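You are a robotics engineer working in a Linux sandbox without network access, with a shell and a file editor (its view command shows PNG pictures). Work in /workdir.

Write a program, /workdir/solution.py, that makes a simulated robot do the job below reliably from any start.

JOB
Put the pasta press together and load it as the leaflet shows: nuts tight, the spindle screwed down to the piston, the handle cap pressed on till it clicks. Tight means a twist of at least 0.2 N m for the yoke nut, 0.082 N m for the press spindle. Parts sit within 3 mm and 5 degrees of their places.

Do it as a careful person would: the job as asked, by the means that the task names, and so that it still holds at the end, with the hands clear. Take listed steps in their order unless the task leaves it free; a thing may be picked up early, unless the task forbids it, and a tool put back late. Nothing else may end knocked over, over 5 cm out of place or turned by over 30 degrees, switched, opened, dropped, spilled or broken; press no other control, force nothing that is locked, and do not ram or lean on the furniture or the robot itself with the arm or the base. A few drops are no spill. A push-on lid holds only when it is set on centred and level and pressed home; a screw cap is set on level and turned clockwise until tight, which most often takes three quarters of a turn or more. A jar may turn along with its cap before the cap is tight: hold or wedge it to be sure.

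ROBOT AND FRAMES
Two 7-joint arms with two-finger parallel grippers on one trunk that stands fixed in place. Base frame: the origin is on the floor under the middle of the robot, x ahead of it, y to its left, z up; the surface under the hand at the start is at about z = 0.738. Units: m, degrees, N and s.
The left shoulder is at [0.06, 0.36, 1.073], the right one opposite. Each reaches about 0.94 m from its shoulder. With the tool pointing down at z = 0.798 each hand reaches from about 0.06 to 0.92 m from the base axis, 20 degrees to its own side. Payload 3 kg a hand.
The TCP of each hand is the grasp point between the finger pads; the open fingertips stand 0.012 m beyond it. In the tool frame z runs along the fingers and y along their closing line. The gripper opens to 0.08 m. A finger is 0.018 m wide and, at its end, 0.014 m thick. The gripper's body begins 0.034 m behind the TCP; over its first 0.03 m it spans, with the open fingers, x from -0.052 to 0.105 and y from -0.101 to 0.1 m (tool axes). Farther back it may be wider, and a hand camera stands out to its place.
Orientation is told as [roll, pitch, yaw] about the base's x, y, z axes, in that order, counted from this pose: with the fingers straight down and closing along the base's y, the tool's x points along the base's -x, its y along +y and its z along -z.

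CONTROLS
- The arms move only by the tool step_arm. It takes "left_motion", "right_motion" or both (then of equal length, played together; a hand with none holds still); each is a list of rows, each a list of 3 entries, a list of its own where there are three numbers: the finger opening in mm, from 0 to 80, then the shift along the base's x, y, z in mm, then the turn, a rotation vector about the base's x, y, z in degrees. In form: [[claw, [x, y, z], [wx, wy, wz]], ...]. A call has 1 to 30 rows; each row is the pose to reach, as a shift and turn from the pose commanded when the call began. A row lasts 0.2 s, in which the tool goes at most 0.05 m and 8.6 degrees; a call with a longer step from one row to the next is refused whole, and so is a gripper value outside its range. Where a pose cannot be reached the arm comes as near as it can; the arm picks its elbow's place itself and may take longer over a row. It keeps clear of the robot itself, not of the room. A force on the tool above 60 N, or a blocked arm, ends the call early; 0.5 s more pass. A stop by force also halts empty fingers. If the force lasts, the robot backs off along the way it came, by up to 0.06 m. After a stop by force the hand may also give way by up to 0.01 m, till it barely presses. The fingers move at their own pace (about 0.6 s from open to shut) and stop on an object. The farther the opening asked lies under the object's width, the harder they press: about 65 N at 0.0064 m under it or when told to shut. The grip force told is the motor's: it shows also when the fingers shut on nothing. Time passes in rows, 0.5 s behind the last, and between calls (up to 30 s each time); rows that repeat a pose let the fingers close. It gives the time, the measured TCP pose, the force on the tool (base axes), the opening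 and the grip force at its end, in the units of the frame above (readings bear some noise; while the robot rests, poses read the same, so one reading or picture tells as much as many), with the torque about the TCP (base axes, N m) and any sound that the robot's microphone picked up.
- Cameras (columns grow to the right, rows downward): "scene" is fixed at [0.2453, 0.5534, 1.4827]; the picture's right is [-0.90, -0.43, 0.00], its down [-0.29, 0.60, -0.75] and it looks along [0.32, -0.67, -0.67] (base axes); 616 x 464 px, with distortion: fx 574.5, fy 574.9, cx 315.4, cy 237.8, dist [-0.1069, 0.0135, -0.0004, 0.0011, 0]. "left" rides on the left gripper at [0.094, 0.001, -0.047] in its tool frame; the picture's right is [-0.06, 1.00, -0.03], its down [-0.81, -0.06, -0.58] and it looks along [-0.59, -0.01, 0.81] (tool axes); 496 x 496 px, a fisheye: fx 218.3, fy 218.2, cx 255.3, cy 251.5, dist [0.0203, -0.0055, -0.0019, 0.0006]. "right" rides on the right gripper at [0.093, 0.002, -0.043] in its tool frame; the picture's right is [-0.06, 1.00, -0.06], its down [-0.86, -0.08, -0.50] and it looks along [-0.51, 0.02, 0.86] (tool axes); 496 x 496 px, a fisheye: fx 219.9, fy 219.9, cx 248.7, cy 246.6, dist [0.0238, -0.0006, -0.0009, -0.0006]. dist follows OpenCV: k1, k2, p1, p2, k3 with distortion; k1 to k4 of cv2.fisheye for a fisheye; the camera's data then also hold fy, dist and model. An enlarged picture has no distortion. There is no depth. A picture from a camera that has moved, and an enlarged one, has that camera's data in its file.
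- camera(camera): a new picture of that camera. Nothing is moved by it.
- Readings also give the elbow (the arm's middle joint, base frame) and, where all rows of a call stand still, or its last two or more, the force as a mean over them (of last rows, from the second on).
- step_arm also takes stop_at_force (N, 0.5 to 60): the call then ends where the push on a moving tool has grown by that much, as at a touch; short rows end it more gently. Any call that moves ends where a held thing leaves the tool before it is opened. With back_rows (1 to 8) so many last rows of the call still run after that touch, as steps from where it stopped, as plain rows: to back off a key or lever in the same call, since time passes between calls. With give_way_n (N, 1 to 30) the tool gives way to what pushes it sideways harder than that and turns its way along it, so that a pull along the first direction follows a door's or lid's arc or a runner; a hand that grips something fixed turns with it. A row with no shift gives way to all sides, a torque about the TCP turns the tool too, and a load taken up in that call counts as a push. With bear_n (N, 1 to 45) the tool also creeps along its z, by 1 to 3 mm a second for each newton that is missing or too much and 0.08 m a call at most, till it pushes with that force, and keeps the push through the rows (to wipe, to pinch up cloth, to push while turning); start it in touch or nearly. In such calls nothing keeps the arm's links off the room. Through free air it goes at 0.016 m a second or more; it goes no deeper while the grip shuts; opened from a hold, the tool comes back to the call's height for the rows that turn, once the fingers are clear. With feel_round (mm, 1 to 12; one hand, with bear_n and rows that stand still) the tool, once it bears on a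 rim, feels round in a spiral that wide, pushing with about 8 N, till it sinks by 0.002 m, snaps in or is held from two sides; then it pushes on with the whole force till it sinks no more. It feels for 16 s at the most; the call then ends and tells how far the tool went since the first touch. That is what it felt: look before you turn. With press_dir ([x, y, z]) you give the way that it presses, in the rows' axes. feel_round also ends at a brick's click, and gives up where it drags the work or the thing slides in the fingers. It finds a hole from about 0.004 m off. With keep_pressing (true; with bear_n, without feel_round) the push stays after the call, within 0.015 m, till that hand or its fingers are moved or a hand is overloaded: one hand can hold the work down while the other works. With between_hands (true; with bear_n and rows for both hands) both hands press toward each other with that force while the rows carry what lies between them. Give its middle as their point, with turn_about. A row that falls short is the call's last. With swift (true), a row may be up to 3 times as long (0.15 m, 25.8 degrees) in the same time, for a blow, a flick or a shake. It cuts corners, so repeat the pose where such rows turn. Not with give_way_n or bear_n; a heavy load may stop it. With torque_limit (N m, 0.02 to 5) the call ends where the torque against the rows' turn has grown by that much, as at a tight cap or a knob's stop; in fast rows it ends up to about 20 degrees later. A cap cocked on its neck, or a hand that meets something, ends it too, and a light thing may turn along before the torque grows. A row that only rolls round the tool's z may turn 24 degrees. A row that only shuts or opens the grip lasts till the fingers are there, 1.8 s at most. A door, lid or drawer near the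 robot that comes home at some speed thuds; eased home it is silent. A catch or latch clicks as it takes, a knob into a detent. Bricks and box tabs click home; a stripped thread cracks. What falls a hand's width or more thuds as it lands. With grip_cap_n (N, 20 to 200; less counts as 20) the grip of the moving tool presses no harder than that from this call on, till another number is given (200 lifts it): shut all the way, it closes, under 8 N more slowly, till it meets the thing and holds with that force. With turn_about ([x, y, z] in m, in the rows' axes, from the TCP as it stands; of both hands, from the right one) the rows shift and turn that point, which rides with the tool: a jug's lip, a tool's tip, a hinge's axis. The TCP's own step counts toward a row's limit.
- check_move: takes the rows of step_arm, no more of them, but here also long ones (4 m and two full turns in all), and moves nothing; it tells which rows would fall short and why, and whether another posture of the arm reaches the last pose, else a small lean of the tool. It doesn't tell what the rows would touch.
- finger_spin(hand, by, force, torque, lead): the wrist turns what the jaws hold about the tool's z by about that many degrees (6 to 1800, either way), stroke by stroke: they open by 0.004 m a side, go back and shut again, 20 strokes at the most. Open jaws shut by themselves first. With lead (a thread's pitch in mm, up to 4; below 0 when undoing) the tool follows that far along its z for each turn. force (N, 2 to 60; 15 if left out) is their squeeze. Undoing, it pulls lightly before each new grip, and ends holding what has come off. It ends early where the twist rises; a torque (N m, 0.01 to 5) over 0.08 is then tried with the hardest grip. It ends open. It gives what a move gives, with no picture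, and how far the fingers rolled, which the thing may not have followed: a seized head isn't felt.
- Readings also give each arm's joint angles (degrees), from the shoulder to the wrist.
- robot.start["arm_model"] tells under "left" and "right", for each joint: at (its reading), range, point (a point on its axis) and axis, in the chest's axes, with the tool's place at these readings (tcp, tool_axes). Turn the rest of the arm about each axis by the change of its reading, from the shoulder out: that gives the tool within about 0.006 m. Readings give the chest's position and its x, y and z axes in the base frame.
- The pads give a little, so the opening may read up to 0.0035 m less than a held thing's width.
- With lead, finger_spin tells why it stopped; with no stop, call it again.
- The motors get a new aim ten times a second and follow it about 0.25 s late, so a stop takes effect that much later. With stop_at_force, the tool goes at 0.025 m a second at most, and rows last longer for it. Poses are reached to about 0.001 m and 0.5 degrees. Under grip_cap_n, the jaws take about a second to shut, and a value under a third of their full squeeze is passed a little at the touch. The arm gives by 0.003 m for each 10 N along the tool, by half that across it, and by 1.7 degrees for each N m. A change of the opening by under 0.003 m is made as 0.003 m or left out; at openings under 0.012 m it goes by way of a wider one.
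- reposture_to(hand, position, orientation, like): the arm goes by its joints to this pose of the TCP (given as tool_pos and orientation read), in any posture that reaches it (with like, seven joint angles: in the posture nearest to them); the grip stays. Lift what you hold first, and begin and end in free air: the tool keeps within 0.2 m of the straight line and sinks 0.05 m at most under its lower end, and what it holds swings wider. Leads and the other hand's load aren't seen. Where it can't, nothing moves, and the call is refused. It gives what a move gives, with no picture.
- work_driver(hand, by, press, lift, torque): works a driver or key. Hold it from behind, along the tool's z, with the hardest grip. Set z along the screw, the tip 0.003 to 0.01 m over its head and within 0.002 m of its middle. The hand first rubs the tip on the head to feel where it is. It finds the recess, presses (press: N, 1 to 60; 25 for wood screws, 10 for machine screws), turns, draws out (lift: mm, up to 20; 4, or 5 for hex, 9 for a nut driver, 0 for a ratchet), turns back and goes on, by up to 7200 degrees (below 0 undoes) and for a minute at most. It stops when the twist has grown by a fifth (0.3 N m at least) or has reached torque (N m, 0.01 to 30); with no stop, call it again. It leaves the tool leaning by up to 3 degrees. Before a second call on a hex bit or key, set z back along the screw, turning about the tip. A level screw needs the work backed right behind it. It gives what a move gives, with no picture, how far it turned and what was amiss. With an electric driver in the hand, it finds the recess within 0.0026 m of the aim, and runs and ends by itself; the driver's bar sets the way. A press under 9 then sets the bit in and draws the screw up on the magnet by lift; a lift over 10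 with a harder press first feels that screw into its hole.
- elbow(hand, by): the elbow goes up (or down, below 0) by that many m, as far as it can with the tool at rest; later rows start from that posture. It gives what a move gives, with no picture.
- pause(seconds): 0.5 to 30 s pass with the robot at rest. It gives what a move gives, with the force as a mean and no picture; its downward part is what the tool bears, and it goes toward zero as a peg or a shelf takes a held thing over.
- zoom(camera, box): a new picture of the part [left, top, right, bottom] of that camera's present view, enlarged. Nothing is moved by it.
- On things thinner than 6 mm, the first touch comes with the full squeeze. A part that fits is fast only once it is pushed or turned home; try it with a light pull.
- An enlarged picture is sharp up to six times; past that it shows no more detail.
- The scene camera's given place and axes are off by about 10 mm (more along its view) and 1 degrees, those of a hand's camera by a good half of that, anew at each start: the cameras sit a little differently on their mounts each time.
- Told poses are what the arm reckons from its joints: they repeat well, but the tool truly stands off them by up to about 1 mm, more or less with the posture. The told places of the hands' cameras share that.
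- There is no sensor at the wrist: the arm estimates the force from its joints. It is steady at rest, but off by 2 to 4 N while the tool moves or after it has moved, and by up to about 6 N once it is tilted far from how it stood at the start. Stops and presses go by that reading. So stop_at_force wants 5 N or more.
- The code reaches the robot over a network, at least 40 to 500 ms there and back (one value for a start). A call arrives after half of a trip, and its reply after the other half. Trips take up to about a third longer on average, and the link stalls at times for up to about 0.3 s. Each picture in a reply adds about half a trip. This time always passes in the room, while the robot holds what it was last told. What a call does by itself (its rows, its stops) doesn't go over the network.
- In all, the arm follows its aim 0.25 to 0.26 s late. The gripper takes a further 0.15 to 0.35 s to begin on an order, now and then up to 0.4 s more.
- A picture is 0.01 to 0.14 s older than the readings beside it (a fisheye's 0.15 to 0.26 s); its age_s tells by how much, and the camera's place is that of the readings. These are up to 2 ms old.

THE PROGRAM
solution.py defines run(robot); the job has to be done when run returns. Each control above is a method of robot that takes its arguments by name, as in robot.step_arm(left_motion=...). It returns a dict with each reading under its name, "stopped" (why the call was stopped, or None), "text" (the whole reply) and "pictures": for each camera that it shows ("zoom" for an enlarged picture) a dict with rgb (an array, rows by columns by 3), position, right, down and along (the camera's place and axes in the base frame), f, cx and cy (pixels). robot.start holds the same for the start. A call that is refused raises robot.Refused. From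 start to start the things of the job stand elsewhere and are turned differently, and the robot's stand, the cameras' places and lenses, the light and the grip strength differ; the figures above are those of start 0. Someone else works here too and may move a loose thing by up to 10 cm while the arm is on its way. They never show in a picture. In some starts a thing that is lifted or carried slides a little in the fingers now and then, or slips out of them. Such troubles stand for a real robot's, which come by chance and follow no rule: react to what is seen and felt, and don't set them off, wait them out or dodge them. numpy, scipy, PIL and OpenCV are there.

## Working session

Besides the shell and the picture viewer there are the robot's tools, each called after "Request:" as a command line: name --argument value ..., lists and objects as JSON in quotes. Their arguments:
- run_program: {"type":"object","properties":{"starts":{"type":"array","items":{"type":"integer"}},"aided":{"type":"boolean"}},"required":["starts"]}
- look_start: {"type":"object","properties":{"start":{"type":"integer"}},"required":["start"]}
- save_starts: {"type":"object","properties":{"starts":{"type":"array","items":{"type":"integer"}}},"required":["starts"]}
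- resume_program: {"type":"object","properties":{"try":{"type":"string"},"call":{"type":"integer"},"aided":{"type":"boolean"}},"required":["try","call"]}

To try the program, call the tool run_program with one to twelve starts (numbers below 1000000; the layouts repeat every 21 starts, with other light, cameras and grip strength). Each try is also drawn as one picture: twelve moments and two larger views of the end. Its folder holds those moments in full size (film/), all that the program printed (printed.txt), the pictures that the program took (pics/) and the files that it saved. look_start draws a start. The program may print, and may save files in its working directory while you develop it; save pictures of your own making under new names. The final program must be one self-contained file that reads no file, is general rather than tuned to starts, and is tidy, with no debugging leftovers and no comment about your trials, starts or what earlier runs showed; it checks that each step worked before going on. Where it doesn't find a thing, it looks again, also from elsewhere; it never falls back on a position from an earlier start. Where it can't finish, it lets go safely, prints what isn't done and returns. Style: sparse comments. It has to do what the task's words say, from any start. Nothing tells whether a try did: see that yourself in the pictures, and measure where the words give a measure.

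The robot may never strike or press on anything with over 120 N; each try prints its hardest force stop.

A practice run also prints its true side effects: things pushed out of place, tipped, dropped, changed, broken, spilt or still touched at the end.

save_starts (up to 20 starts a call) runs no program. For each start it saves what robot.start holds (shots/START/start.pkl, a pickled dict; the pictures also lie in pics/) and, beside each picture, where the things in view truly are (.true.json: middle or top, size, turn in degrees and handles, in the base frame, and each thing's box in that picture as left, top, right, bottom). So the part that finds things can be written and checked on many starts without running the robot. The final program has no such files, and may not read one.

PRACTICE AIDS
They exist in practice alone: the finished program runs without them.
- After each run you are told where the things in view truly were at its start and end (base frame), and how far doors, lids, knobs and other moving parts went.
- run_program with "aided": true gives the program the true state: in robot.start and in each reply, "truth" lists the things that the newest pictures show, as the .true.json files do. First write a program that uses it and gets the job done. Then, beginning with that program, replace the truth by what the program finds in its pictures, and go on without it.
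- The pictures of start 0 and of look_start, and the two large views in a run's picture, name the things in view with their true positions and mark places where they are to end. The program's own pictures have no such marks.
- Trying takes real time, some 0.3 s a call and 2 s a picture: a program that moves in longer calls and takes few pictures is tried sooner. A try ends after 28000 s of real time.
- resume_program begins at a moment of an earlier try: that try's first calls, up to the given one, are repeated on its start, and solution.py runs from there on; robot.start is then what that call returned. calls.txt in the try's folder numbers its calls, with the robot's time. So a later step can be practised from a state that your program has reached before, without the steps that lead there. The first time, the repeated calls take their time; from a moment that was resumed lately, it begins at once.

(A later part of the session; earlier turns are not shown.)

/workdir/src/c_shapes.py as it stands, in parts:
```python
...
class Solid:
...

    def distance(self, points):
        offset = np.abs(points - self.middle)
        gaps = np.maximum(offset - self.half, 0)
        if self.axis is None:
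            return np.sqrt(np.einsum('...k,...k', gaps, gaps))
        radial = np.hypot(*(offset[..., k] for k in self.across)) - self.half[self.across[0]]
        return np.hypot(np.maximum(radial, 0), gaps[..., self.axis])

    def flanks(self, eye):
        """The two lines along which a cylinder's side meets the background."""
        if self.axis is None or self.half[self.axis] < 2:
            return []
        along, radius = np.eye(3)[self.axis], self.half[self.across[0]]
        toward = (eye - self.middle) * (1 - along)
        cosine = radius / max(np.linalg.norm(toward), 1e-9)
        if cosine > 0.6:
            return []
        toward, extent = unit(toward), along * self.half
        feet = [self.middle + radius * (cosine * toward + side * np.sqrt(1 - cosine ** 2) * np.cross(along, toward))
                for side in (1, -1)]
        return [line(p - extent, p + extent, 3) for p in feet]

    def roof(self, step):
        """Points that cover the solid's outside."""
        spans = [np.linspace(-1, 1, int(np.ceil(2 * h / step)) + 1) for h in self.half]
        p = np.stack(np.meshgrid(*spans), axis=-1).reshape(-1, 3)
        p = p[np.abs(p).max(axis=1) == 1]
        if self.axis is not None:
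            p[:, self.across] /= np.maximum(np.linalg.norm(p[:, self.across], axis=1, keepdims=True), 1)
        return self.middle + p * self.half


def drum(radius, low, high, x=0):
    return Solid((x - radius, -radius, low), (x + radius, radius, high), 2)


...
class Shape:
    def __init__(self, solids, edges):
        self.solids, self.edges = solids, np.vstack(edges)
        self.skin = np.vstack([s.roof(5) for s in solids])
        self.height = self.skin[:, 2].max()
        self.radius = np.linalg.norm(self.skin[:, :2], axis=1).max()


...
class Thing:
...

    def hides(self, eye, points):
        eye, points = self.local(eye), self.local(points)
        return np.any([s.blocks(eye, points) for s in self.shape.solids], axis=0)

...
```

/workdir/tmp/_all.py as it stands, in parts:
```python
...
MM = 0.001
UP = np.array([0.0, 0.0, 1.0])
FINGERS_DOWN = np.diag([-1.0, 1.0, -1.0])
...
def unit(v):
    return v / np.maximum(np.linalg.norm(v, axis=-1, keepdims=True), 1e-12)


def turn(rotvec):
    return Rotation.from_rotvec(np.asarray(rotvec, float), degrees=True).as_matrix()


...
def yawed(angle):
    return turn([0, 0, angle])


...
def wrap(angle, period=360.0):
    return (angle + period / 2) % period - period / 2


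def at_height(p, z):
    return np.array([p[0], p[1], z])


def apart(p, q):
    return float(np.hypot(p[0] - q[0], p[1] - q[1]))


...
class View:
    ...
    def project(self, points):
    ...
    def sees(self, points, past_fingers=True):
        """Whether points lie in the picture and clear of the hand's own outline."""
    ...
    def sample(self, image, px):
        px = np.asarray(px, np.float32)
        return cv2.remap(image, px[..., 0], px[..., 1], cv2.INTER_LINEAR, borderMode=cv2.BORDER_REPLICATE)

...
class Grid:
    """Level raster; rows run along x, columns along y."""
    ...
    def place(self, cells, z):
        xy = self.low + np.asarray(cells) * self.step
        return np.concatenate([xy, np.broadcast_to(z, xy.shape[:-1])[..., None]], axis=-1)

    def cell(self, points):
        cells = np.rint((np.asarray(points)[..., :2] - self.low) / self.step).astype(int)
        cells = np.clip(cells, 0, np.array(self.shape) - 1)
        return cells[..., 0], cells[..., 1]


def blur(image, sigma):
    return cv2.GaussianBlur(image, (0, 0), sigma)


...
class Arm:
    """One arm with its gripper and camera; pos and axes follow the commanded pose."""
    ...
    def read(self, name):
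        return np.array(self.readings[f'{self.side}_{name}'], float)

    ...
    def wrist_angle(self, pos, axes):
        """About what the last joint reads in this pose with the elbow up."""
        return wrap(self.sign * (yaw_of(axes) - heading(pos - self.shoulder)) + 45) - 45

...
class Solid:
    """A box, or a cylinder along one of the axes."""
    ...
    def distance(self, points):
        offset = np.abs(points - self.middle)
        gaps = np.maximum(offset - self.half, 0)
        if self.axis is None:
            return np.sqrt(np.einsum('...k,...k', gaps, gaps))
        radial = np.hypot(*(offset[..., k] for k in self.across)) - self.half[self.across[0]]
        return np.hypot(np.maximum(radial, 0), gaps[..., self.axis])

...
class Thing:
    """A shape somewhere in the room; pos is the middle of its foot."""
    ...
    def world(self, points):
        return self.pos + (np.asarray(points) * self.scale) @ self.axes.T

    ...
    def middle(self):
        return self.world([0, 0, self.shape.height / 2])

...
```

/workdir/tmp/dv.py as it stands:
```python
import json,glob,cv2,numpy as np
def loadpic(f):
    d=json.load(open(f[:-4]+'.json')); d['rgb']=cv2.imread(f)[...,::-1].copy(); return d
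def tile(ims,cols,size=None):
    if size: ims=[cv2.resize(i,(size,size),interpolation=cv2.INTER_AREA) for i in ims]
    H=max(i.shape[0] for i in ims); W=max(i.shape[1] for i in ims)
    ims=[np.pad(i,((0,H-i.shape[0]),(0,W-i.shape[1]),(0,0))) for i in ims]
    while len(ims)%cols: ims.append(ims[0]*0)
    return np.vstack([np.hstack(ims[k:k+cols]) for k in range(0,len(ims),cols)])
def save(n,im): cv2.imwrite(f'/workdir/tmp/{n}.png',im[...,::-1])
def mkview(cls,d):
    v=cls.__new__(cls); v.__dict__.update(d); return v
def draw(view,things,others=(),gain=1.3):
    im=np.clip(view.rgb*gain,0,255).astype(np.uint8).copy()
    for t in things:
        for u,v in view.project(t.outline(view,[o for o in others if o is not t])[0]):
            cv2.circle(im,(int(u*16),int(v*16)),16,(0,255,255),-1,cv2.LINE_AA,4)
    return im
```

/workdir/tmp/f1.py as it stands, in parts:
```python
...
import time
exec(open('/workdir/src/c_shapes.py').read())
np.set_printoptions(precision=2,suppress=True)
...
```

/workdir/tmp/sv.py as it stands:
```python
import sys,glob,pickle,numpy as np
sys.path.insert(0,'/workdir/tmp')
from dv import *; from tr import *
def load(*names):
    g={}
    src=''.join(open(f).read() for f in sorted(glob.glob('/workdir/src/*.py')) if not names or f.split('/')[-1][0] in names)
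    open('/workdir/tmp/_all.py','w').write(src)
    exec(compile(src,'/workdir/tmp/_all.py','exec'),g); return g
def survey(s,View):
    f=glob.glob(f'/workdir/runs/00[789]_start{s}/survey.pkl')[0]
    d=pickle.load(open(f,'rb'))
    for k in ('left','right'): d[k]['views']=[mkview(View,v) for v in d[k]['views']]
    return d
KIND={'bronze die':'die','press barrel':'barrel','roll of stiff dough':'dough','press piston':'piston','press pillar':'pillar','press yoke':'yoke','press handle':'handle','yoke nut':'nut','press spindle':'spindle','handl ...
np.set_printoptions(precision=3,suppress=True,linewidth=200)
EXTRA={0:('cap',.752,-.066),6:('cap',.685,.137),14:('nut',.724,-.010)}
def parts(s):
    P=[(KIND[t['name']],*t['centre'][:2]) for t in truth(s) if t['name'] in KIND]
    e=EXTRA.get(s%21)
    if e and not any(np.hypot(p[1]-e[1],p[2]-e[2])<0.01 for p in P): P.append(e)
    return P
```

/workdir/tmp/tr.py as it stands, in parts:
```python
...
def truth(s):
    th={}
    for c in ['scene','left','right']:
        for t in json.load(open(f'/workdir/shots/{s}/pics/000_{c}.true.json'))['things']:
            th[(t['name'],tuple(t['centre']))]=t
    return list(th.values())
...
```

View /workdir/tmp/a.png

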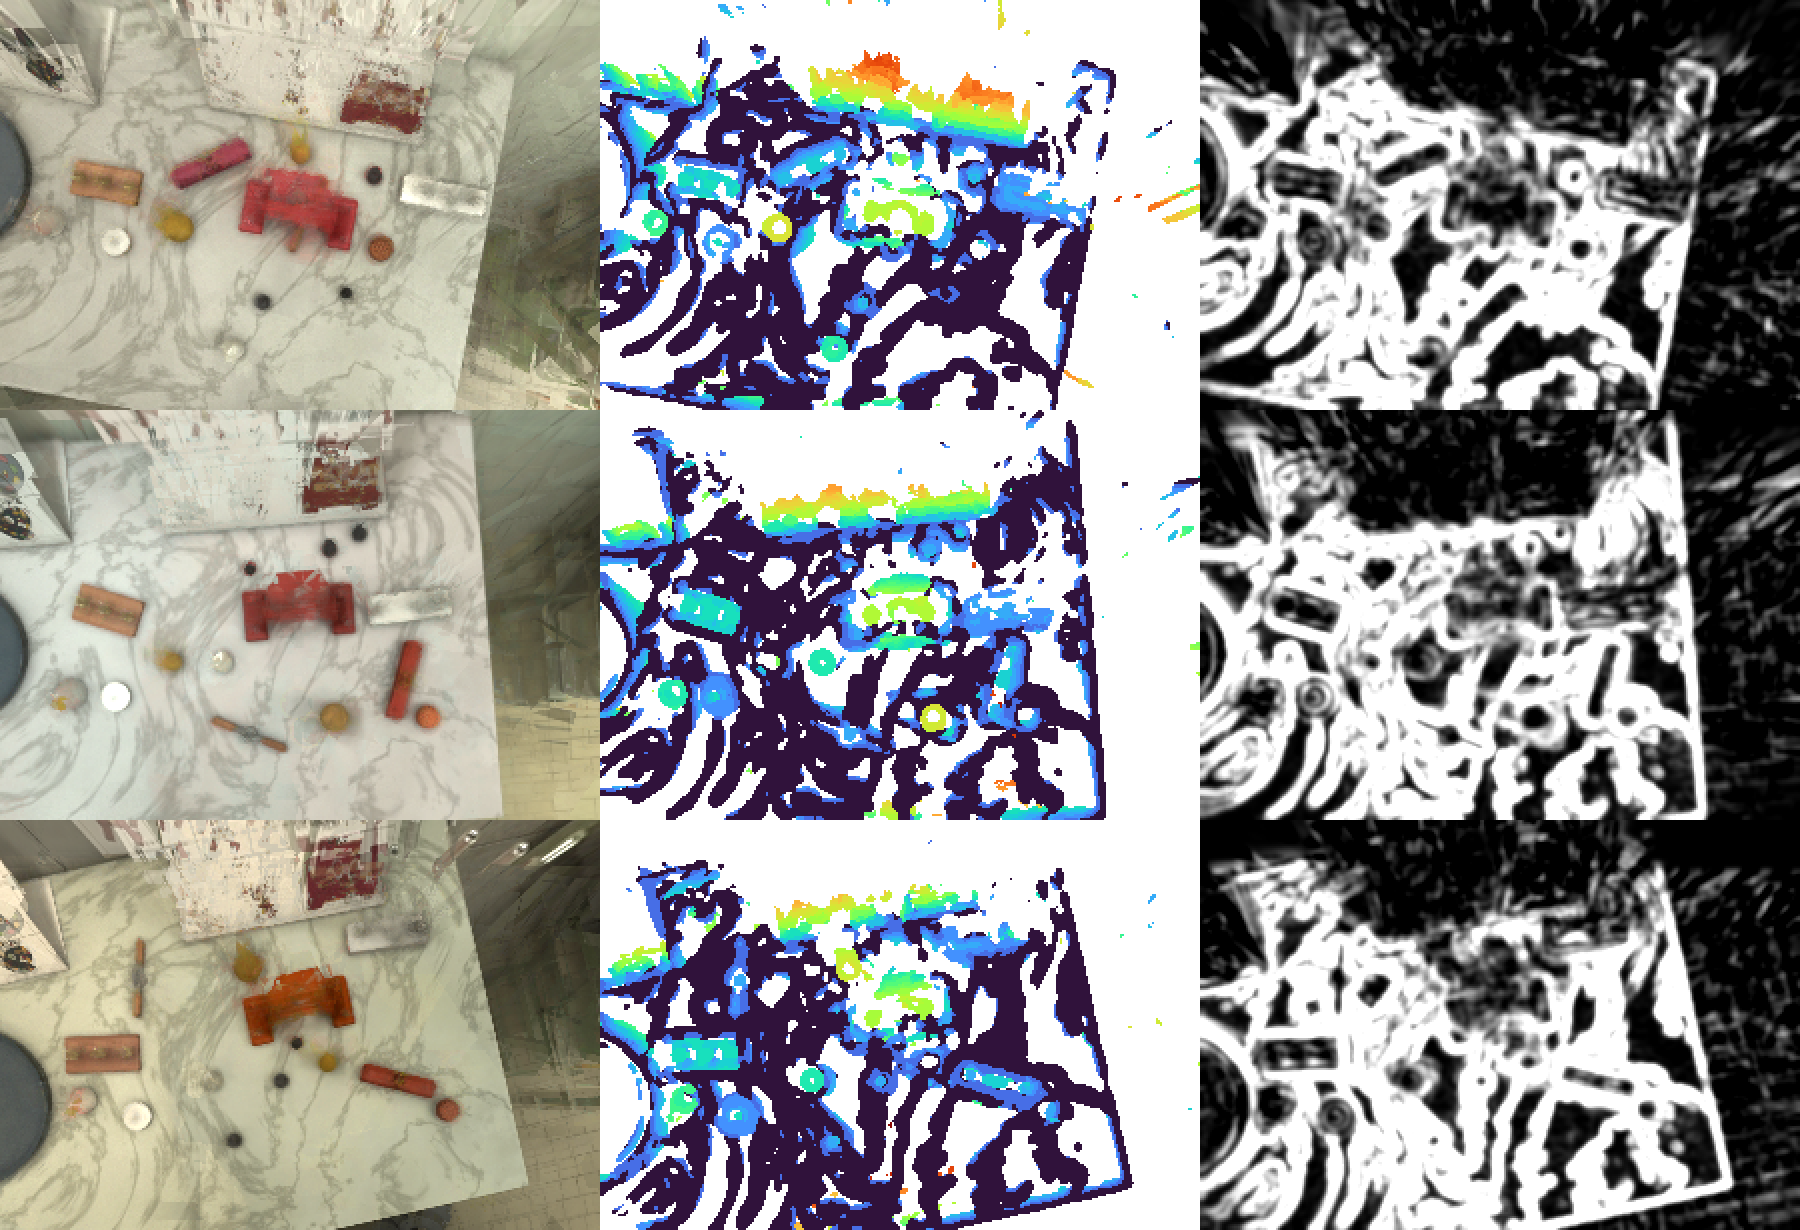

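```bash
cd /workdir && cat >> src/d_find.py <<'EOF'


def relief(views, grid, table):
    """Per cell the height at which the views agree on its pattern, else -1."""
    greys = [blur(np.log(v.rgb.mean(axis=2, dtype=np.float32) + 20), 1.0) for v in views]
    best, heights = np.full(grid.shape, 0.35), np.full(grid.shape, -1.0)
    for height in np.arange(0, 0.27, 5 * MM):
        points = grid.points(table + height)
        total = power = count = 0
        for view, grey in zip(views, greys):
            level = view.sample(grey, view.project(points))
            slope = np.stack([cv2.Sobel(level, cv2.CV_32F, 1 - k, k, scale=0.3) for k in (0, 1)])
            shown = cv2.resize(view.sees(points[::4, ::4]).astype(np.float32), grid.shape[::-1]) > 0.9
            slope *= shown / np.sqrt((slope ** 2).sum(axis=0) + 0.006)
            total, power, count = total + slope, power + (slope ** 2).sum(axis=0), count + shown
        score = blur((total ** 2).sum(axis=0) - power, 1.2) / (
            blur(power * np.maximum(count - 1, 0), 1.2) + 0.1 * count * (count - 1) + 4)
        heights[score > best] = height
        best = np.maximum(best, score)
    for low in (0.1, 0.05):
        patches, _ = ndimage.label(heights > low)
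        heights[(patches > 0) & (np.bincount(patches.ravel())[patches] < 40)] = -1
    return heights
EOF
cat > src/e_body.py <<'EOF'


# ---------------------------------------------------------------- reach and clearance (solids in mm)

ARM_SPAN = 0.7135
PALM = [Solid((-21, -103, -58), (21, 103, -34)), Solid((-29, -103, -104), (29, 103, -58)),
        Solid((-52, -19, -92), (-20, 19, -46)), Solid((20, -7, -112), (90, 7, -65)),
        Solid((-44, -44, -290), (44, 44, -100), 2), Solid((-30, 0, -160), (30, 88, -104))]
WRIST = [Solid((-56, -62, -56), (56, 136, 56), 1), Solid((0, -56, -56), (88, 52, 56))]
FOREARM = [Solid((-150, 25, -52), (0, 132, 52)), Solid((-400, -64, -64), (-110, 82, 64))]


def hand_solids(arm, opening):
    camera, inner = arm.bracket[0] / MM, opening / MM / 2
    fingers = [Solid(*np.sort([(-x, side * inner, low), (x, side * (inner + thick), high)], axis=0))
               for side in (1, -1) for x, thick, low, high in ((9, 15, -10, 12), (11, 27, -34, -10))]
    return PALM + fingers + [Solid(camera - (14, 21, 36), camera + (32, 21, 10))]


def arm_frames(arm, pos, axes):
    """The wrist's middle and the axes of wrist and forearm, elbow up, for stacks of tool poses."""
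    pointing = axes[..., 2]
    flange = pos - 0.207 * pointing
    forearm = (flange - arm.shoulder) * [1, 1, 0]
    for _ in range(4):
        outward = unit(forearm - pointing * (forearm * pointing).sum(axis=-1, keepdims=True))
        wrist = flange - 0.088 * outward
        line_out = wrist - arm.shoulder
        span = np.linalg.norm(line_out, axis=-1, keepdims=True)
        bend = np.arccos(np.clip((span ** 2 + 0.3928 ** 2 - 0.3266 ** 2) / (2 * 0.3928 * span), -1, 1)) + 0.21
        forearm = unit(line_out) * np.cos(bend) - unit(np.cross(line_out, np.cross(UP, line_out))) * np.sin(bend)
    hinge = np.cross(outward, pointing)
    return wrist, *(np.stack([x, -arm.sign * hinge, np.cross(x, hinge)], axis=-1) for x in (outward, forearm))


def stretch(arm, pos, axes):
    return np.linalg.norm(arm_frames(arm, pos, axes)[0] - arm.shoulder, axis=-1)


def within_reach(arm, pos, axes):
    """The position drawn in toward the shoulder as far as the arm's length asks."""
    inward = unit(at_height(arm.shoulder - pos, 0))
    for _ in range(4):
        pos = pos + inward * max(0.0, stretch(arm, pos, axes) - ARM_SPAN - 1.5 * MM)
    return pos


def underside(arm, axes, opening):
    """How far the hand's lowest point lies under the TCP."""
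    return MM * np.max([np.abs(axes[..., 2, :]) @ s.half - axes[..., 2, :] @ s.middle
                        for s in hand_solids(arm, opening)], axis=0)


def clearance(arm, pos, axes, opening, points):
    """The gap between the points and the hand, wrist and forearm in a pose, up to 40 mm."""
    wrist, wrist_axes, forearm_axes = arm_frames(arm, pos, axes)
    gap = 40.0
    for solids, origin, frame_axes in ((hand_solids(arm, opening), pos, axes),
                                       (WRIST, wrist, wrist_axes), (FOREARM, wrist, forearm_axes)):
        local = (points - origin) @ frame_axes / MM
        low, high = np.min([s.middle - s.half for s in solids], 0), np.max([s.middle + s.half for s in solids], 0)
        for k in (2, 0, 1):
            local = local[(local[:, k] > low[k] - gap) & (local[:, k] < high[k] + gap)]
        if len(local):
            gap = min(gap, min(s.distance(local).min() for s in solids))
    return gap * MM


def pose_cost(arm, pos, axes, opening, points, rise):
    """How awkward a pose is, together with the way up from it; infinite where it cannot be used."""
    wrist, wrist_axes, forearm_axes = arm_frames(arm, pos, axes)
    span = max(np.linalg.norm(wrist - arm.shoulder), stretch(arm, pos + rise * UP, axes))
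    roll = abs(arm.wrist_angle(pos, axes) + 45)
    if span > ARM_SPAN or apart(wrist, arm.shoulder) < 0.22 or roll > 140 or wrist_axes[:, 0] @ forearm_axes[:, 0] < 0.2:
        return np.inf
    gap = clearance(arm, pos, axes, opening, points)
    for lift in (0.03, 0.07, 0.12, 0.17):
        if gap > 3 * MM:
            gap = min(gap, clearance(arm, pos + lift * UP, axes, opening, points))
    if gap <= 3 * MM:
        return np.inf
    return 0.1 / gap - 2.5 + 60 * max(0.0, span - 0.67) + max(0.0, roll - 110) / 15 + roll / 300


# Per kind: the width between the jaws, and how far over the foot the fingertips end.
GRIPS = {'die': (48, 6), 'barrel': (50, 76), 'dough': (38, 50), 'piston': (41, 21), 'pillar': (18, 112),
         'yoke': (36, 3), 'nut': (30, 4), 'spindle': (28, 81), 'handle': (32, 3), 'cap': (22, 4)}


class Hold:
    """A way to hold a part: the tool tilted about its closing line, at a site along the part, skew to it."""

    def __init__(self, arm, kind, scale, tilt=0, site=0, skew=0):
        self.arm, self.kind, self.tilt, self.site, self.skew = arm, kind, tilt, site, skew
        width, tips = GRIPS[kind]
        self.width = (16 if kind == 'handle' and site else width) * scale
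        self.opening = self.width + 16 * MM
        lean = np.radians(abs(tilt))
        self.point = np.array([site * scale, 0, tips * scale + (12 * np.cos(lean) + 9 * np.sin(lean)) * MM])
        self.axes = yawed(skew) @ turn([0, tilt, 0]) @ FINGERS_DOWN
        if tips < 10 or kind == 'spindle':
            self.point[:2] -= 7 * MM * self.axes[:2, 2]
        self.cost = abs(tilt) / 3 + abs(site) / 8 + abs(skew) / 8

    def pose(self, foot, yaw):
        return foot + yawed(yaw) @ self.point, yawed(yaw) @ self.axes

    def best_yaw(self, foot, yaws, points, rise):
        """The cost and the yaw of the easiest pose for holding the part at a place."""
        return min((pose_cost(self.arm, *self.pose(foot, yaw), self.opening, points, rise), yaw) for yaw in yaws)


def holds(arms, thing):
    """All ways to hold a part that keep the hand off the table, the plainest first."""
    sites = {'yoke': [(0, 0), (45, 0), (-45, 0)],
             'handle': [(0, k) for k in (0, 18, -18, 35, -35)] + [(k, 0) for k in (45, -45, 68, -68)]}
    ways = [Hold(arm, thing.kind, thing.scale, tilt, site, skew) for arm in arms for tilt in range(-45, 46, 5)
            for site, skew in sites.get(thing.kind, [(0, 0)])]
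    return sorted((h for h in ways if h.point[2] - underside(h.arm, h.axes, h.opening) > 2.5 * MM), key=lambda h: h.cost)


def yaws_of(thing):
    return [thing.yaw, thing.yaw + 180] if thing.kind in ('yoke', 'handle') else thing.yaw + np.arange(0, 360, 7.5)
EOF
cat > tmp/t5.py <<'EOF'
from sv import *
import time,types
from multiprocessing import Pool
globals().update(load())
SEATS=[('die',0,76,10),('barrel',0,80,20),('dough',0,135,50),('piston',0,166,20),('pillar',-60,92,158),('pillar',60,92,158),('yoke',0,212,38),('nut',-60,228,22),('nut',60,228,22),('spindle',0,204,40),('handle',0,302,30),('cap',0,318,15)]
def scene(s):
    d=survey(s,View); V=d['left']['views']+d['right']['views']; z=(d['left']['z']+d['right']['z'])/2
    sc,pos,ax=pickle.load(open('stands.pkl','rb'))[s]; st=Thing('stand',sc,pos,ax)
    T=[Thing(KIND[t['name']],sc,at_height(t['centre'],t['foot_top_z'][0]),yawed(t['yaw'])) for t in truth(s) if t['name'] in KIND]
    if len(T)<12: e=EXTRA[s]; T.append(Thing(e[0],sc,(*e[1:],z)))
    g=Grid((0.3,pos[1]-0.6),(1.12,pos[1]+0.6),4*MM); h=relief(V,g,z)
    P=g.points(z+h)[h>0.012]
    for t in T+[st]:
        q=t.local(P); q[:,2]=0
        P=P[np.min([S.distance(q+[0,0,S.middle[2]]) for S in t.shape.solids],0)>(35 if t is st else 15)]
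    arms=[]
    for side,sg in (('left',1),('right',-1)):
        a=Arm.__new__(Arm); a.side,a.sign,a.shoulder,a.bracket=side,sg,np.array([.06,.36*sg,1.073]),d[side]['bracket']; arms.append(a)
    return st,T,P,arms
def job(s):
    cv2.setNumThreads(1)
    st,T,P,arms=scene(s); out=[]; t0=time.time()
    placed=[st]
    for kind,x,zz,rise in SEATS:
        t=[t for t in T if t.kind==kind][0]; T.remove(t)
        pts=np.vstack([P]+[o.world(o.shape.skin) for o in T+placed])
        goal=Thing(kind,st.scale,st.world([x,0,zz]),st.axes)
        def best(f):
            b=(np.inf,)
            for h in holds(arms,t):
                if h.cost>=b[0]: break
                c=h.cost+f(h)
                if c<b[0]: b=(round(c,1),h.arm.side[0],h.tilt,h.site,h.skew)
            return ' '.join(map(str,b))
        pk=lambda h:h.best_yaw(t.pos,yaws_of(t),pts,0.05)[0]
        pl=lambda h:h.best_yaw(goal.pos,yaws_of(goal),pts,rise*st.scale)[0]
        both=best(lambda h:(c:=pk(h))+(pl(h) if c<np.inf else 0))
        if both=='inf' or both.split()[2:]!=['0']*3 or float(both.split()[0])>14: out.append(f'{s} {kind} {st.local(t.pos)[:2].round()} both[{both}] pick[{best(pk)}] place[{best(pl)}]')
        placed.append(goal)
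    return '\n'.join(out+[f'   ({time.time()-t0:.0f}s)'])
if __name__=='__main__':
    for r in Pool(2).imap(job,range(21)): print(r,flush=True)
EOF
cd tmp && OMP_NUM_THREADS=1 python t5.py
```

```text
< truncated: earlier output is in /tmp/bash_jobs.1000/9e3dee1f65cc/stdout >
 both[inf] pick[3.9 r 0 0 0] place[inf]
10 dough [196.  24.] both[17.4 l -5 0 0] pick[0.9 l 0 0 0] place[16.5 r 0 0 0]
10 piston [290.  58.] both[14.2 l 0 0 0] pick[3.5 l 0 0 0] place[10.7 l 0 0 0]
10 nut [-342. -169.] both[18.0 r 5 0 0] pick[5.9 r 5 0 0] place[12.4 r 0 0 0]
10 nut [-42.  59.] both[inf] pick[inf] place[12.4 r 0 0 0]
10 handle [ -9. -68.] both[inf] pick[inf] place[7.1 r 0 0 0]
10 cap [-176.  132.] both[17.1 r 0 0 0] pick[0.0 l 0 0 0] place[17.1 r 0 0 0]
   (69s)
11 die [-66. -82.] both[inf] pick[inf] place[inf]
11 dough [133.  81.] both[18.3 l 0 0 0] pick[2.0 l 0 0 0] place[16.4 l 0 0 0]
11 piston [146. -29.] both[20.5 l 5 0 0] pick[10.7 l 5 0 0] place[10.5 l 0 0 0]
11 pillar [-199. -118.] both[12.0 l 5 0 0] pick[4.5 l 5 0 0] place[8.1 l 0 0 0]
11 yoke [-151.  118.] both[9.6 l 0 45 0] pick[6.2 l 0 45 0] place[5.5 l 0 0 0]
11 nut [-26.  81.] both[50.7 l 45 0 0] pick[38.3 l 45 0 0] place[12.4 l 0 0 0]
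11 handle [162. 226.] both[8.6 l 5 0 0] pick[1.7 l 5 0 0] place[7.1 l 0 0 0]
11 cap [-179.  249.] both[17.2 l 5 0 0] pick[0.0 l 0 0 0] place[17.2 l 5 0 0]
   (50s)
12 die [-261.  271.] both[inf] pick[0.1 r 0 0 0] place[inf]
12 barrel [  86. -116.] both[18.4 l 0 0 0] pick[6.0 l 5 0 0] place[6.2 l 0 0 0]
12 dough [-36. 119.] both[17.3 l 0 0 0] pick[0.8 l 0 0 0] place[16.6 l 0 0 0]
12 piston [212. 100.] both[14.9 l 0 0 0] pick[4.2 l 0 0 0] place[10.7 l 0 0 0]
12 pillar [-172. -129.] both[30.2 l -40 0 0] pick[24.9 l 40 0 0] place[7.2 l 0 0 0]
12 pillar [-231.  -97.] both[21.8 l -30 0 0] pick[16.6 l -30 0 0] place[7.2 l 0 0 0]
12 yoke [-171.  190.] both[13.6 l 0 45 0] pick[10.2 r 0 -45 0] place[5.6 l 0 0 0]
12 nut [193. 235.] both[14.9 l 5 0 0] pick[2.6 l 5 0 0] place[12.4 l 0 0 0]
12 nut [ 69. 134.] both[14.1 l 0 0 0] pick[1.6 l 0 0 0] place[12.4 l 0 0 0]
12 spindle [-288.  -93.] both[14.0 r -30 0 0] pick[11.0 r -25 0 0] place[0.0 l 0 0 0]
12 handle [ 316. -143.] both[10.9 l 0 0 18] pick[3.8 l 0 0 18] place[7.1 l 0 0 0]
12 cap [19. 64.] both[inf] pick[inf] place[17.2 l 5 0 0]
   (61s)
13 die [40. 77.] both[inf] pick[23.1 l 45 0 0] place[inf]
13 dough [114. -80.] both[35.5 l -20 0 0] pick[15.6 l -25 0 0] place[16.5 l 0 0 0]
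13 piston [-160.  -50.] both[21.0 l 0 0 0] pick[10.3 l 0 0 0] place[10.7 l 0 0 0]
13 pillar [-206. -112.] both[13.4 l -15 0 0] pick[5.8 r -10 0 0] place[7.4 l 0 0 0]
13 pillar [-296. -130.] both[22.2 l -35 0 0] pick[3.7 r 0 0 0] place[7.3 l 0 0 0]
13 yoke [151. 157.] both[13.0 l 0 45 0] pick[9.6 l 0 45 0] place[5.6 l 0 0 0]
13 nut [-56. 115.] both[15.5 l 0 0 0] pick[3.0 l 0 0 0] place[12.5 l 0 0 0]
13 nut [ -7. -87.] both[inf] pick[inf] place[12.5 l 0 0 0]
13 spindle [-332. -151.] both[12.4 r -30 0 0] pick[2.0 r 0 0 0] place[0.0 l 0 0 0]
13 handle [-287.  150.] both[8.1 l 0 -45 0] pick[6.3 l 0 -45 0] place[7.2 l 0 0 0]
13 cap [  7. 211.] both[17.3 l 0 0 0] pick[0.1 l 0 0 0] place[17.2 l 0 0 0]
   (59s)
14 die [-49. 140.] both[inf] pick[1.2 r 0 0 0] place[inf]
14 dough [104. 149.] both[17.5 l 0 0 0] pick[1.0 l 0 0 0] place[16.5 l 0 0 0]
14 pillar [-262.  -52.] both[10.4 r -5 0 0] pick[0.6 r 0 0 0] place[7.4 l 0 0 0]
14 yoke [205. -37.] both[16.6 l 5 -45 0] pick[13.2 l -5 45 0] place[5.5 r 0 0 0]
14 nut [-27. -56.] both[inf] pick[inf] place[12.4 l 0 0 0]
14 handle [-261.   -1.] both[19.7 r 0 45 0] pick[14.4 r 0 0 0] place[7.1 r 0 0 0]
14 cap [-224. -209.] both[21.8 r -15 0 0] pick[6.9 r -5 0 0] place[17.1 r 0 0 0]
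   (63s)
15 die [-244.  232.] both[inf] pick[0.1 r 0 0 0] place[inf]
15 dough [266.  79.] both[16.6 l 0 0 0] pick[0.2 l 0 0 0] place[16.3 l 0 0 0]
15 pillar [-244.   17.] both[14.3 l -10 0 0] pick[1.4 r 0 0 0] place[8.5 l 0 0 0]
15 nut [ -72. -124.] both[inf] pick[inf] place[12.4 l 0 0 0]
15 nut [-135. -151.] both[48.2 r 35 0 0] pick[25.9 r 35 0 0] place[12.4 l 0 0 0]
15 spindle [-285.    3.] both[4.4 r -5 0 0] pick[0.0 r 0 0 0] place[0.0 l 0 0 0]
15 handle [121. 238.] both[11.0 l -5 0 0] pick[2.1 r 0 0 0] place[7.0 l 0 0 0]
15 cap [ 94. -97.] both[inf] pick[inf] place[17.1 l -5 0 0]
   (55s)
Still running in the background as job /tmp/bash_jobs.1000/9e3dee1f65cc (pid 2750).
```

```bash
sleep 120; cat /tmp/bash_jobs.1000/9e3dee1f65cc/stdout | grep -E "pick\[(inf|[2-9][0-9])" | cut -c1-110
```

```text
0 cap [  3. -60.] both[inf] pick[inf] place[17.1 r -5 0 0]
2 die [-240.  -93.] both[inf] pick[inf] place[inf]
2 yoke [ 111. -104.] both[inf] pick[inf] place[5.5 l 0 0 0]
2 handle [-45. -94.] both[inf] pick[inf] place[7.3 l 0 -45 0]
3 dough [  19. -122.] both[inf] pick[inf] place[16.1 l 0 0 0]
3 nut [-133. -103.] both[37.5 r -15 0 0] pick[25.3 r -15 0 0] place[12.3 r 0 0 0]
3 handle [-16.  -5.] both[inf] pick[inf] place[6.9 r 0 0 0]
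4 yoke [-242.  -14.] both[inf] pick[inf] place[5.5 r 0 0 0]
4 nut [-269. -178.] both[39.8 r -10 0 0] pick[22.8 r -20 0 0] place[12.4 r 0 0 0]
5 yoke [ 74. -90.] both[44.1 l 25 45 0] pick[39.4 l 25 45 0] place[5.4 l 0 0 0]
5 nut [ -72. -138.] both[inf] pick[inf] place[12.4 l 0 0 0]
6 nut [ -51. -100.] both[inf] pick[inf] place[12.4 l 0 0 0]
6 cap [ -9. -50.] both[inf] pick[inf] place[17.1 l -5 0 0]
7 handle [ 42. -70.] both[inf] pick[inf] place[7.0 r 0 0 0]
8 yoke [ 367. -157.] both[inf] pick[inf] place[5.6 r 0 0 0]
8 handle [-60. -95.] both[inf] pick[inf] place[7.2 r 0 0 0]
9 die [136. -31.] both[inf] pick[inf] place[inf]
9 dough [-86. -72.] both[38.2 r -20 0 0] pick[22.8 r -25 0 0] place[16.1 l 0 0 0]
10 nut [-42.  59.] both[inf] pick[inf] place[12.4 r 0 0 0]
10 handle [ -9. -68.] both[inf] pick[inf] place[7.1 r 0 0 0]
11 die [-66. -82.] both[inf] pick[inf] place[inf]
11 nut [-26.  81.] both[50.7 l 45 0 0] pick[38.3 l 45 0 0] place[12.4 l 0 0 0]
12 pillar [-172. -129.] both[30.2 l -40 0 0] pick[24.9 l 40 0 0] place[7.2 l 0 0 0]
12 cap [19. 64.] both[inf] pick[inf] place[17.2 l 5 0 0]
13 die [40. 77.] both[inf] pick[23.1 l 45 0 0] place[inf]
13 nut [ -7. -87.] both[inf] pick[inf] place[12.5 l 0 0 0]
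14 nut [-27. -56.] both[inf] pick[inf] place[12.4 l 0 0 0]
15 nut [ -72. -124.] both[inf] pick[inf] place[12.4 l 0 0 0]
15 nut [-135. -151.] both[48.2 r 35 0 0] pick[25.9 r 35 0 0] place[12.4 l 0 0 0]
15 cap [ 94. -97.] both[inf] pick[inf] place[17.1 l -5 0 0]
16 nut [ -54. -141.] both[inf] pick[inf] place[12.4 r 0 0 0]
18 dough [  7. -61.] both[inf] pick[inf] place[16.6 l -5 0 0]
```

```bash
cd /workdir && python - <<'EOF'
s=open('/workdir/src/c_shapes.py').read()
a=s.index("    def distance(self, points):"); b=s.index("    def flanks")
s=s[:a]+'''    def distance(self, points):
        """How far points are from the solid and the space under it."""
        offset = points - self.middle
        above = np.maximum(offset[..., 2] - self.half[2], 0)
        if self.axis == 2:
            return np.hypot(np.maximum(np.hypot(offset[..., 0], offset[..., 1]) - self.half[0], 0), above)
        x, y = (np.maximum(np.abs(offset[..., k]) - self.half[k], 0) for k in (0, 1))
        return np.sqrt(x * x + y * y + above * above)

'''+s[b:]
a=s.index("\n    def roof(self, step):"); b=s.index("\n\ndef drum(")
s=s[:a]+s[b:]
s=s.replace('''        self.skin = np.vstack([s.roof(5) for s in solids])
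        self.height = self.skin[:, 2].max()
        self.radius = np.linalg.norm(self.skin[:, :2], axis=1).max()
''','''        self.height = max(s.middle[2] + s.half[2] for s in solids)
        self.radius = max(abs(s.middle[0]) + s.half[0] for s in solids)
''')
s=s.replace('''    def hides(self, eye, points):''','''    def distance(self, points):
        points = self.local(points)
        return self.scale * np.min([s.distance(points) for s in self.shape.solids], axis=0)

    def hides(self, eye, points):''')
open('/workdir/src/c_shapes.py','w').write(s)
EOF
cat > src/e_body.py <<'EOF'


# ---------------------------------------------------------------- reach and clearance

class Bench:
    """The table and all that is on it."""

    def __init__(self, table, stand):
        self.table, self.stand, self.parts = table, stand, []
        self.grid = Grid((0.28, stand.pos[1] - 0.65), (1.12, stand.pos[1] + 0.65), 4 * MM)
        self.clutter = self.bare = None

    def map_clutter(self, views):
        heights = relief(views, self.grid, self.table)
        floor = self.grid.points(self.table)
        self.bare = ndimage.binary_erosion(ndimage.binary_closing(heights == 0, iterations=12), iterations=8)
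        for thing in (self.stand, *self.parts):
            heights[thing.distance(floor) < (36 if thing is self.stand else 16) * MM] = -1
        heights[heights < 12 * MM] = -1
        self.clutter = ndimage.distance_transform_edt(heights[..., None] < np.arange(0, 0.36, 6 * MM),
                                                      sampling=(4 * MM, 4 * MM, 6 * MM)).astype(np.float32)

    def room(self, points, radii, without=()):
        """How much room balls have, up to 50 mm."""
        level = np.clip(np.rint((points[..., 2] - self.table) / (6 * MM)).astype(int), 0, self.clutter.shape[2] - 1)
        radii = np.broadcast_to(radii, level.shape)
        room = np.minimum(self.clutter[(*self.grid.cell(points), level)] + 4 * MM - radii, 50 * MM)
        for thing in (self.stand, *self.parts):
            if thing not in without:
                offset = points - thing.middle
                near = np.einsum('...k,...k', offset, offset) < (1.1 * thing.reach + radii + room) ** 2
                room[near] = np.minimum(room[near], thing.distance(points[near]) - radii[near])
        return room


def balls(start, end, count, radius):
    return np.column_stack([np.linspace(start, end, count), np.full(count, radius)]) * MM


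ARM_SPAN = 0.7135
PALM = np.vstack([balls((x, -91, -46), (x, 91, -46), 14, 14) for x in (-7, 7)]
                 + [balls((-41, y, -58), (-41, y, -82), 3, 14) for y in (-8, 8)]
                 + [balls((x, 45, -125), (x, 67, -122), 2, 24) for x in (-13, 13)]
                 + [balls((0, -80, -66), (0, 80, -66), 10, 26), balls((0, -77, -88), (0, 77, -88), 9, 30),
                    balls((30, 0, -103), (85, 0, -76), 7, 10), balls((0, 0, -128), (0, 0, -248), 6, 46)])
WRIST = np.vstack([balls((0, -9, 0), (0, 85, 0), 6, 54), balls((30, 0, 0), (58, 0, 0), 2, 54)])
FOREARM = np.vstack([balls((-40, 88, 0), (-140, 70, 0), 5, 44), balls((-175, 35, 0), (-215, 5, 0), 2, 62),
                     balls((-260, 0, 0), (-340, 0, 0), 3, 64)])


def hand_balls(arm, opening):
    """Balls that fill the hand; the first six are the fingers."""
    y = opening / MM / 2
    camera = arm.bracket[0] / MM - 14 * arm.bracket[1][:, 2]
    fingers = [(0, side * (y + out), z, radius) for side in (1, -1) for out, z, radius in ((7, 2, 9), (7, -8, 9), (14, -22, 13))]
    return np.vstack([np.array(fingers) * MM, PALM, balls(camera - (0, 9, 0), camera + (0, 9, 0), 2, 24)])


def placed(ball_rows, origins, axes):
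    return origins[..., None, :] + ball_rows[:, :3] @ np.swapaxes(axes, -1, -2)


def dot(a, b):
    return (a * b).sum(axis=-1, keepdims=True)


def arm_frames(arm, pos, axes):
    """The wrist's middle and the axes of wrist and forearm, elbow up, for stacks of tool poses."""
    pointing = axes[..., 2]
    flange = pos - 0.207 * pointing
    forearm = (flange - arm.shoulder) * [1, 1, 0]
    radial = unit(forearm - pointing * dot(forearm, pointing))
    for _ in range(4):
        outward = unit(forearm - pointing * dot(forearm, pointing) + radial * np.maximum(0.35 - dot(forearm, radial), 0))
        wrist = flange - 0.088 * outward
        line_out = wrist - arm.shoulder
        span = np.linalg.norm(line_out, axis=-1, keepdims=True)
        bend = np.arccos(np.clip((span ** 2 + 0.3928 ** 2 - 0.3266 ** 2) / (2 * 0.3928 * span), -1, 1)) + 0.21
        forearm = unit(line_out) * np.cos(bend) - unit(np.cross(line_out, np.cross(UP, line_out))) * np.sin(bend)
    hinge = np.cross(outward, pointing)
    return wrist, *(np.stack([x, -arm.sign * hinge, np.cross(x, hinge)], axis=-1) for x in (outward, forearm))


def stretch(arm, pos, axes):
    return np.linalg.norm(arm_frames(arm, pos, axes)[0] - arm.shoulder, axis=-1)


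def within_reach(arm, pos, axes):
    """The position drawn in toward the shoulder as far as the arm's length asks."""
    inward = unit(at_height(arm.shoulder - pos, 0))
    for _ in range(4):
        pos = pos + inward * max(0.0, stretch(arm, pos, axes) - ARM_SPAN - 1.5 * MM)
    return pos


def underside(arm, axes, opening):
    """How far the hand's lowest point lies under the TCP."""
    hand = hand_balls(arm, opening)
    return (hand[:, 3] - hand[:, :3] @ axes[2]).max()


def pose_costs(bench, arm, pos, axes, opening, rise, without):
    """How awkward each pose is, with the way up from it; infinite where it cannot be used."""
    wrist, wrist_axes, forearm_axes = arm_frames(arm, pos, axes)
    span = np.maximum(np.linalg.norm(wrist - arm.shoulder, axis=1), stretch(arm, pos + rise * UP, axes))
    back = np.einsum('ni,nij->nj', -axes[:, :, 0], wrist_axes)
    roll = np.abs(wrap(45 - np.degrees(np.arctan2(back[:, 1], back[:, 0]))))
    flex = dot(wrist_axes[:, :, 0], forearm_axes[:, :, 0])[:, 0]
    costs = (50 * np.maximum(span - 0.67, 0) + np.maximum(roll - 110, 0) / 12 + roll / 300 + 8 * np.maximum(0.3 - flex, 0))
    usable = (span < ARM_SPAN) & (np.linalg.norm((wrist - arm.shoulder)[:, :2], axis=1) > 0.24) & (roll < 142) & (flex > -0.3)
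    costs[~usable] = np.inf
    if usable.any():
        bodies = ((hand_balls(arm, opening), pos, axes), (WRIST, wrist, wrist_axes), (FOREARM, wrist, forearm_axes))
        room = bench.room(np.concatenate([placed(b, o[usable], a[usable]) for b, o, a in bodies], axis=1),
                          np.concatenate([b[:, 3] for b, _, _ in bodies]), without) / MM
        fingers, rest = room[:, :6].min(axis=1), room[:, 6:].min(axis=1)
        costs[usable] += np.where((fingers > 1) & (rest > 4), 12 / np.maximum(fingers + 2, 1) + 80 / np.maximum(rest, 1), np.inf)
    return costs


# Per kind: the width between the jaws, and how far over the foot the fingertips end.
GRIPS = {'die': (48, 6), 'barrel': (50, 76), 'dough': (38, 50), 'piston': (41, 21), 'pillar': (18, 112),
         'yoke': (36, 3), 'nut': (30, 4), 'spindle': (28, 81), 'handle': (32, 3), 'cap': (22, 4)}


class Hold:
    """A way to hold a part: the tool tilted about its closing line, at a site along the part, skew to it."""

    def __init__(self, arm, kind, scale, tilt=0, site=0, skew=0):
        self.arm, self.kind, self.tilt, self.site, self.skew = arm, kind, tilt, site, skew
        width, tips = GRIPS[kind]
        self.width = (16 if kind == 'handle' and site else width) * scale
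        self.opening = self.width + 16 * MM
        lean = np.radians(abs(tilt))
        self.point = np.array([site * scale, 0, tips * scale + (12 * np.cos(lean) + 9 * np.sin(lean)) * MM])
        self.axes = yawed(skew) @ turn([0, tilt, 0]) @ FINGERS_DOWN
        if tips < 10 or kind == 'spindle':
            self.point[:2] -= 7 * MM * self.axes[:2, 2]
        self.cost = abs(tilt) / 3 + bool(tilt) + abs(site) / 6 + abs(skew) / 8

    def pose(self, foot, part_axes):
        return foot + part_axes @ self.point, part_axes @ self.axes

    def easiest(self, bench, foot, choices, rise, without):
        """The least cost of holding the part at a place, and the part's axes that go with it."""
        costs = pose_costs(bench, self.arm, *self.pose(foot, choices), self.opening, rise, without)
        return costs.min(), choices[costs.argmin()]


def holds(arms, thing, tilts=range(-40, 41, 5)):
    """The ways to hold a part that keep the hand off the table, the plainest first."""
    sites = {'yoke': [(0, 0), (45, 0), (-45, 0)],
             'handle': [(0, k) for k in (0, 18, -18, 35, -35)] + [(k, 0) for k in (45, -45, 70, -70)]}
    ways = [Hold(arm, thing.kind, thing.scale, tilt, site, skew) for arm in arms for tilt in tilts
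            for site, skew in sites.get(thing.kind, [(0, 0)])]
    return sorted((h for h in ways if h.point[2] - underside(h.arm, h.axes, h.opening) > 3.5 * MM), key=lambda h: h.cost)


def symmetric_axes(thing, step=None):
    """The part's axes, turned by all the angles that make no difference."""
    step = step or (180 if thing.kind in ('yoke', 'handle') else 5)
    return turn(np.outer(thing.yaw + np.arange(0, 360, step), UP))
EOF
cat > tmp/t5.py <<'EOF'
from sv import *
import time,types,os
from multiprocessing import Pool
globals().update(load())
SEATS=[('die',0,76,10),('barrel',0,80,20),('dough',0,135,50),('piston',0,166,20),('pillar',-60,92,158),('pillar',60,92,158),('yoke',0,212,38),('nut',-60,228,22),('nut',60,228,22),('spindle',0,204,40),('handle',0,302,30),('cap',0,318,15)]
def scene(s):
    d=survey(s,View); V=d['left']['views']+d['right']['views']; z=(d['left']['z']+d['right']['z'])/2
    sc,pos,ax=pickle.load(open('stands.pkl','rb'))[s]; st=Thing('stand',sc,pos,ax)
    T=[Thing(KIND[t['name']],sc,at_height(t['centre'],t['foot_top_z'][0]),yawed(t['yaw'])) for t in truth(s) if t['name'] in KIND]
    if len(T)<12: e=EXTRA[s]; T.append(Thing(e[0],sc,(*e[1:],z)))
    B=Bench(z,st); B.parts=T; B.map_clutter(V)
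    arms=[]
    for side,sg in (('left',1),('right',-1)):
        a=Arm.__new__(Arm); a.side,a.sign,a.shoulder,a.bracket=side,sg,np.array([.06,.36*sg,1.073]),d[side]['bracket']; arms.append(a)
    return B,arms
def job(s):
    cv2.setNumThreads(1)
    B,arms=scene(s); st=B.stand; out=[]; t0=time.time(); T=list(B.parts)
    for kind,x,zz,rise in SEATS:
        t=[t for t in T if t.kind==kind][0]; T.remove(t)
        goal=Thing(kind,st.scale,st.world([x,0,zz]),st.axes)
        def best(f):
            b=(np.inf,)
            for h in holds(arms,t):
                if h.cost>=b[0]: break
                c=h.cost+f(h)
                if c<b[0]: b=(round(c,1),h.arm.side[0],h.tilt,h.site,h.skew)
            return ' '.join(map(str,b))
        pk=lambda h:h.easiest(B,t.pos,symmetric_axes(t),0.05,[t])[0]
        pl=lambda h:h.easiest(B,goal.pos,symmetric_axes(goal),rise*st.scale,[t])[0]
        both=best(lambda h:(c:=pk(h))+(pl(h) if c<np.inf else 0))
        if both=='inf' or float(both.split()[0])>22: out.append(f'{s} {kind} {st.local(t.pos)[:2].round()} both[{both}] pick[{best(pk)}] place[{best(pl)}]'.replace(' 0 0]',']'))
        t.pos,t.axes=goal.pos,goal.axes
    return '\n'.join(out)+f'   ({time.time()-t0:.0f}s)'
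if __name__=='__main__':
    for r in Pool(2).imap(job,range(21)): print(r,flush=True)
EOF
cd tmp && OMP_NUM_THREADS=1 python t5.py
```

```text
0 cap [  3. -60.] both[inf] pick[inf] place[3.2 r 0]   (1s)
1 barrel [ 277. -202.] both[33.4 l 40] pick[16.7 l -35] place[7.5 r 0]   (1s)
2 die [-240.  -93.] both[inf] pick[inf] place[14.2 l 0]
2 yoke [ 111. -104.] both[30.9 l -20] pick[27.2 l -20] place[3.4 l 0]
2 handle [-45. -94.] both[inf] pick[inf] place[5.0 l 0]   (1s)
3 dough [  19. -122.] both[inf] pick[31.7 r -30] place[5.7 l 0]
3 nut [-133. -103.] both[22.2 r 25] pick[18.7 r 25] place[3.4 r 0]
3 handle [-16.  -5.] both[inf] pick[inf] place[4.4 r 0]   (2s)
   (1s)
5 yoke [ 74. -90.] both[30.9 l 25 45 0] pick[21.5 l 35] place[3.5 l 0]
5 nut [ -72. -138.] both[inf] pick[inf] place[3.4 l 0]   (1s)
6 nut [ -51. -100.] both[30.4 l 25] pick[26.9 l 25] place[3.4 l 0]
6 cap [ -9. -50.] both[inf] pick[inf] place[3.2 l 0]   (1s)
7 handle [ 42. -70.] both[inf] pick[inf] place[4.3 r 0]   (1s)
8 yoke [ 367. -157.] both[30.0 l -20] pick[24.4 l -20 45 0] place[3.3 r 0]
8 handle [-60. -95.] both[inf] pick[inf] place[4.3 r 0]   (1s)
9 die [136. -31.] both[29.9 l 0] pick[19.3 l 0] place[10.6 r 0]
9 dough [-86. -72.] both[27.1 r -20] pick[20.1 r -20] place[5.7 l 0]   (1s)
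10 nut [-42.  59.] both[inf] pick[inf] place[3.4 r 0]
10 handle [ -9. -68.] both[inf] pick[inf] place[4.2 r 0]   (1s)
11 die [-66. -82.] both[inf] pick[inf] place[12.4 l 0]   (1s)
12 pillar [-172. -129.] both[27.2 l -30] pick[20.0 l -30] place[9.7 l 0]
12 pillar [-231.  -97.] both[23.4 l -30] pick[16.2 l -30] place[9.7 l 0]
12 cap [19. 64.] both[30.9 l -25] pick[28.0 l -25] place[3.2 l 0]   (1s)
13 die [40. 77.] both[36.3 l 40] pick[21.0 l -20] place[14.1 l 0]
13 dough [114. -80.] both[24.3 l -20] pick[16.2 l -25] place[6.2 l 0]
13 pillar [-296. -130.] both[22.6 l -30] pick[4.1 r 0] place[9.8 l 0]
13 nut [ -7. -87.] both[inf] pick[inf] place[3.5 l 0]   (1s)
14 nut [-27. -56.] both[inf] pick[inf] place[3.4 l 0]   (1s)
15 nut [ -72. -124.] both[inf] pick[inf] place[3.4 l 0]
15 nut [-135. -151.] both[25.9 r 35] pick[22.3 r 35] place[3.4 l 0]
15 cap [ 94. -97.] both[25.1 l 35] pick[22.0 l 35] place[3.2 l 0]   (1s)
16 nut [ -54. -141.] both[inf] pick[inf] place[3.4 r 0]   (1s)
17 barrel [ -39. -126.] both[38.3 r 40] pick[18.2 r -25] place[7.0 r 0]   (1s)
18 dough [  7. -61.] both[inf] pick[inf] place[6.4 l 0]
18 pillar [-174.  -15.] both[23.2 l -20] pick[12.2 r -15] place[14.3 l -5]
18 pillar [-237.   -9.] both[24.0 l -35] pick[9.3 r -10] place[10.4 l 0]   (1s)
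19 nut [-19. -92.] both[inf] pick[inf] place[3.4 r 0]   (1s)
20 barrel [  4. -73.] both[29.0 r -5] pick[18.8 r -5] place[8.4 r 0]
20 dough [104. -78.] both[inf] pick[inf] place[6.4 r 0]
20 handle [258. -96.] both[inf] pick[inf] place[4.2 r 0]   (1s)
```

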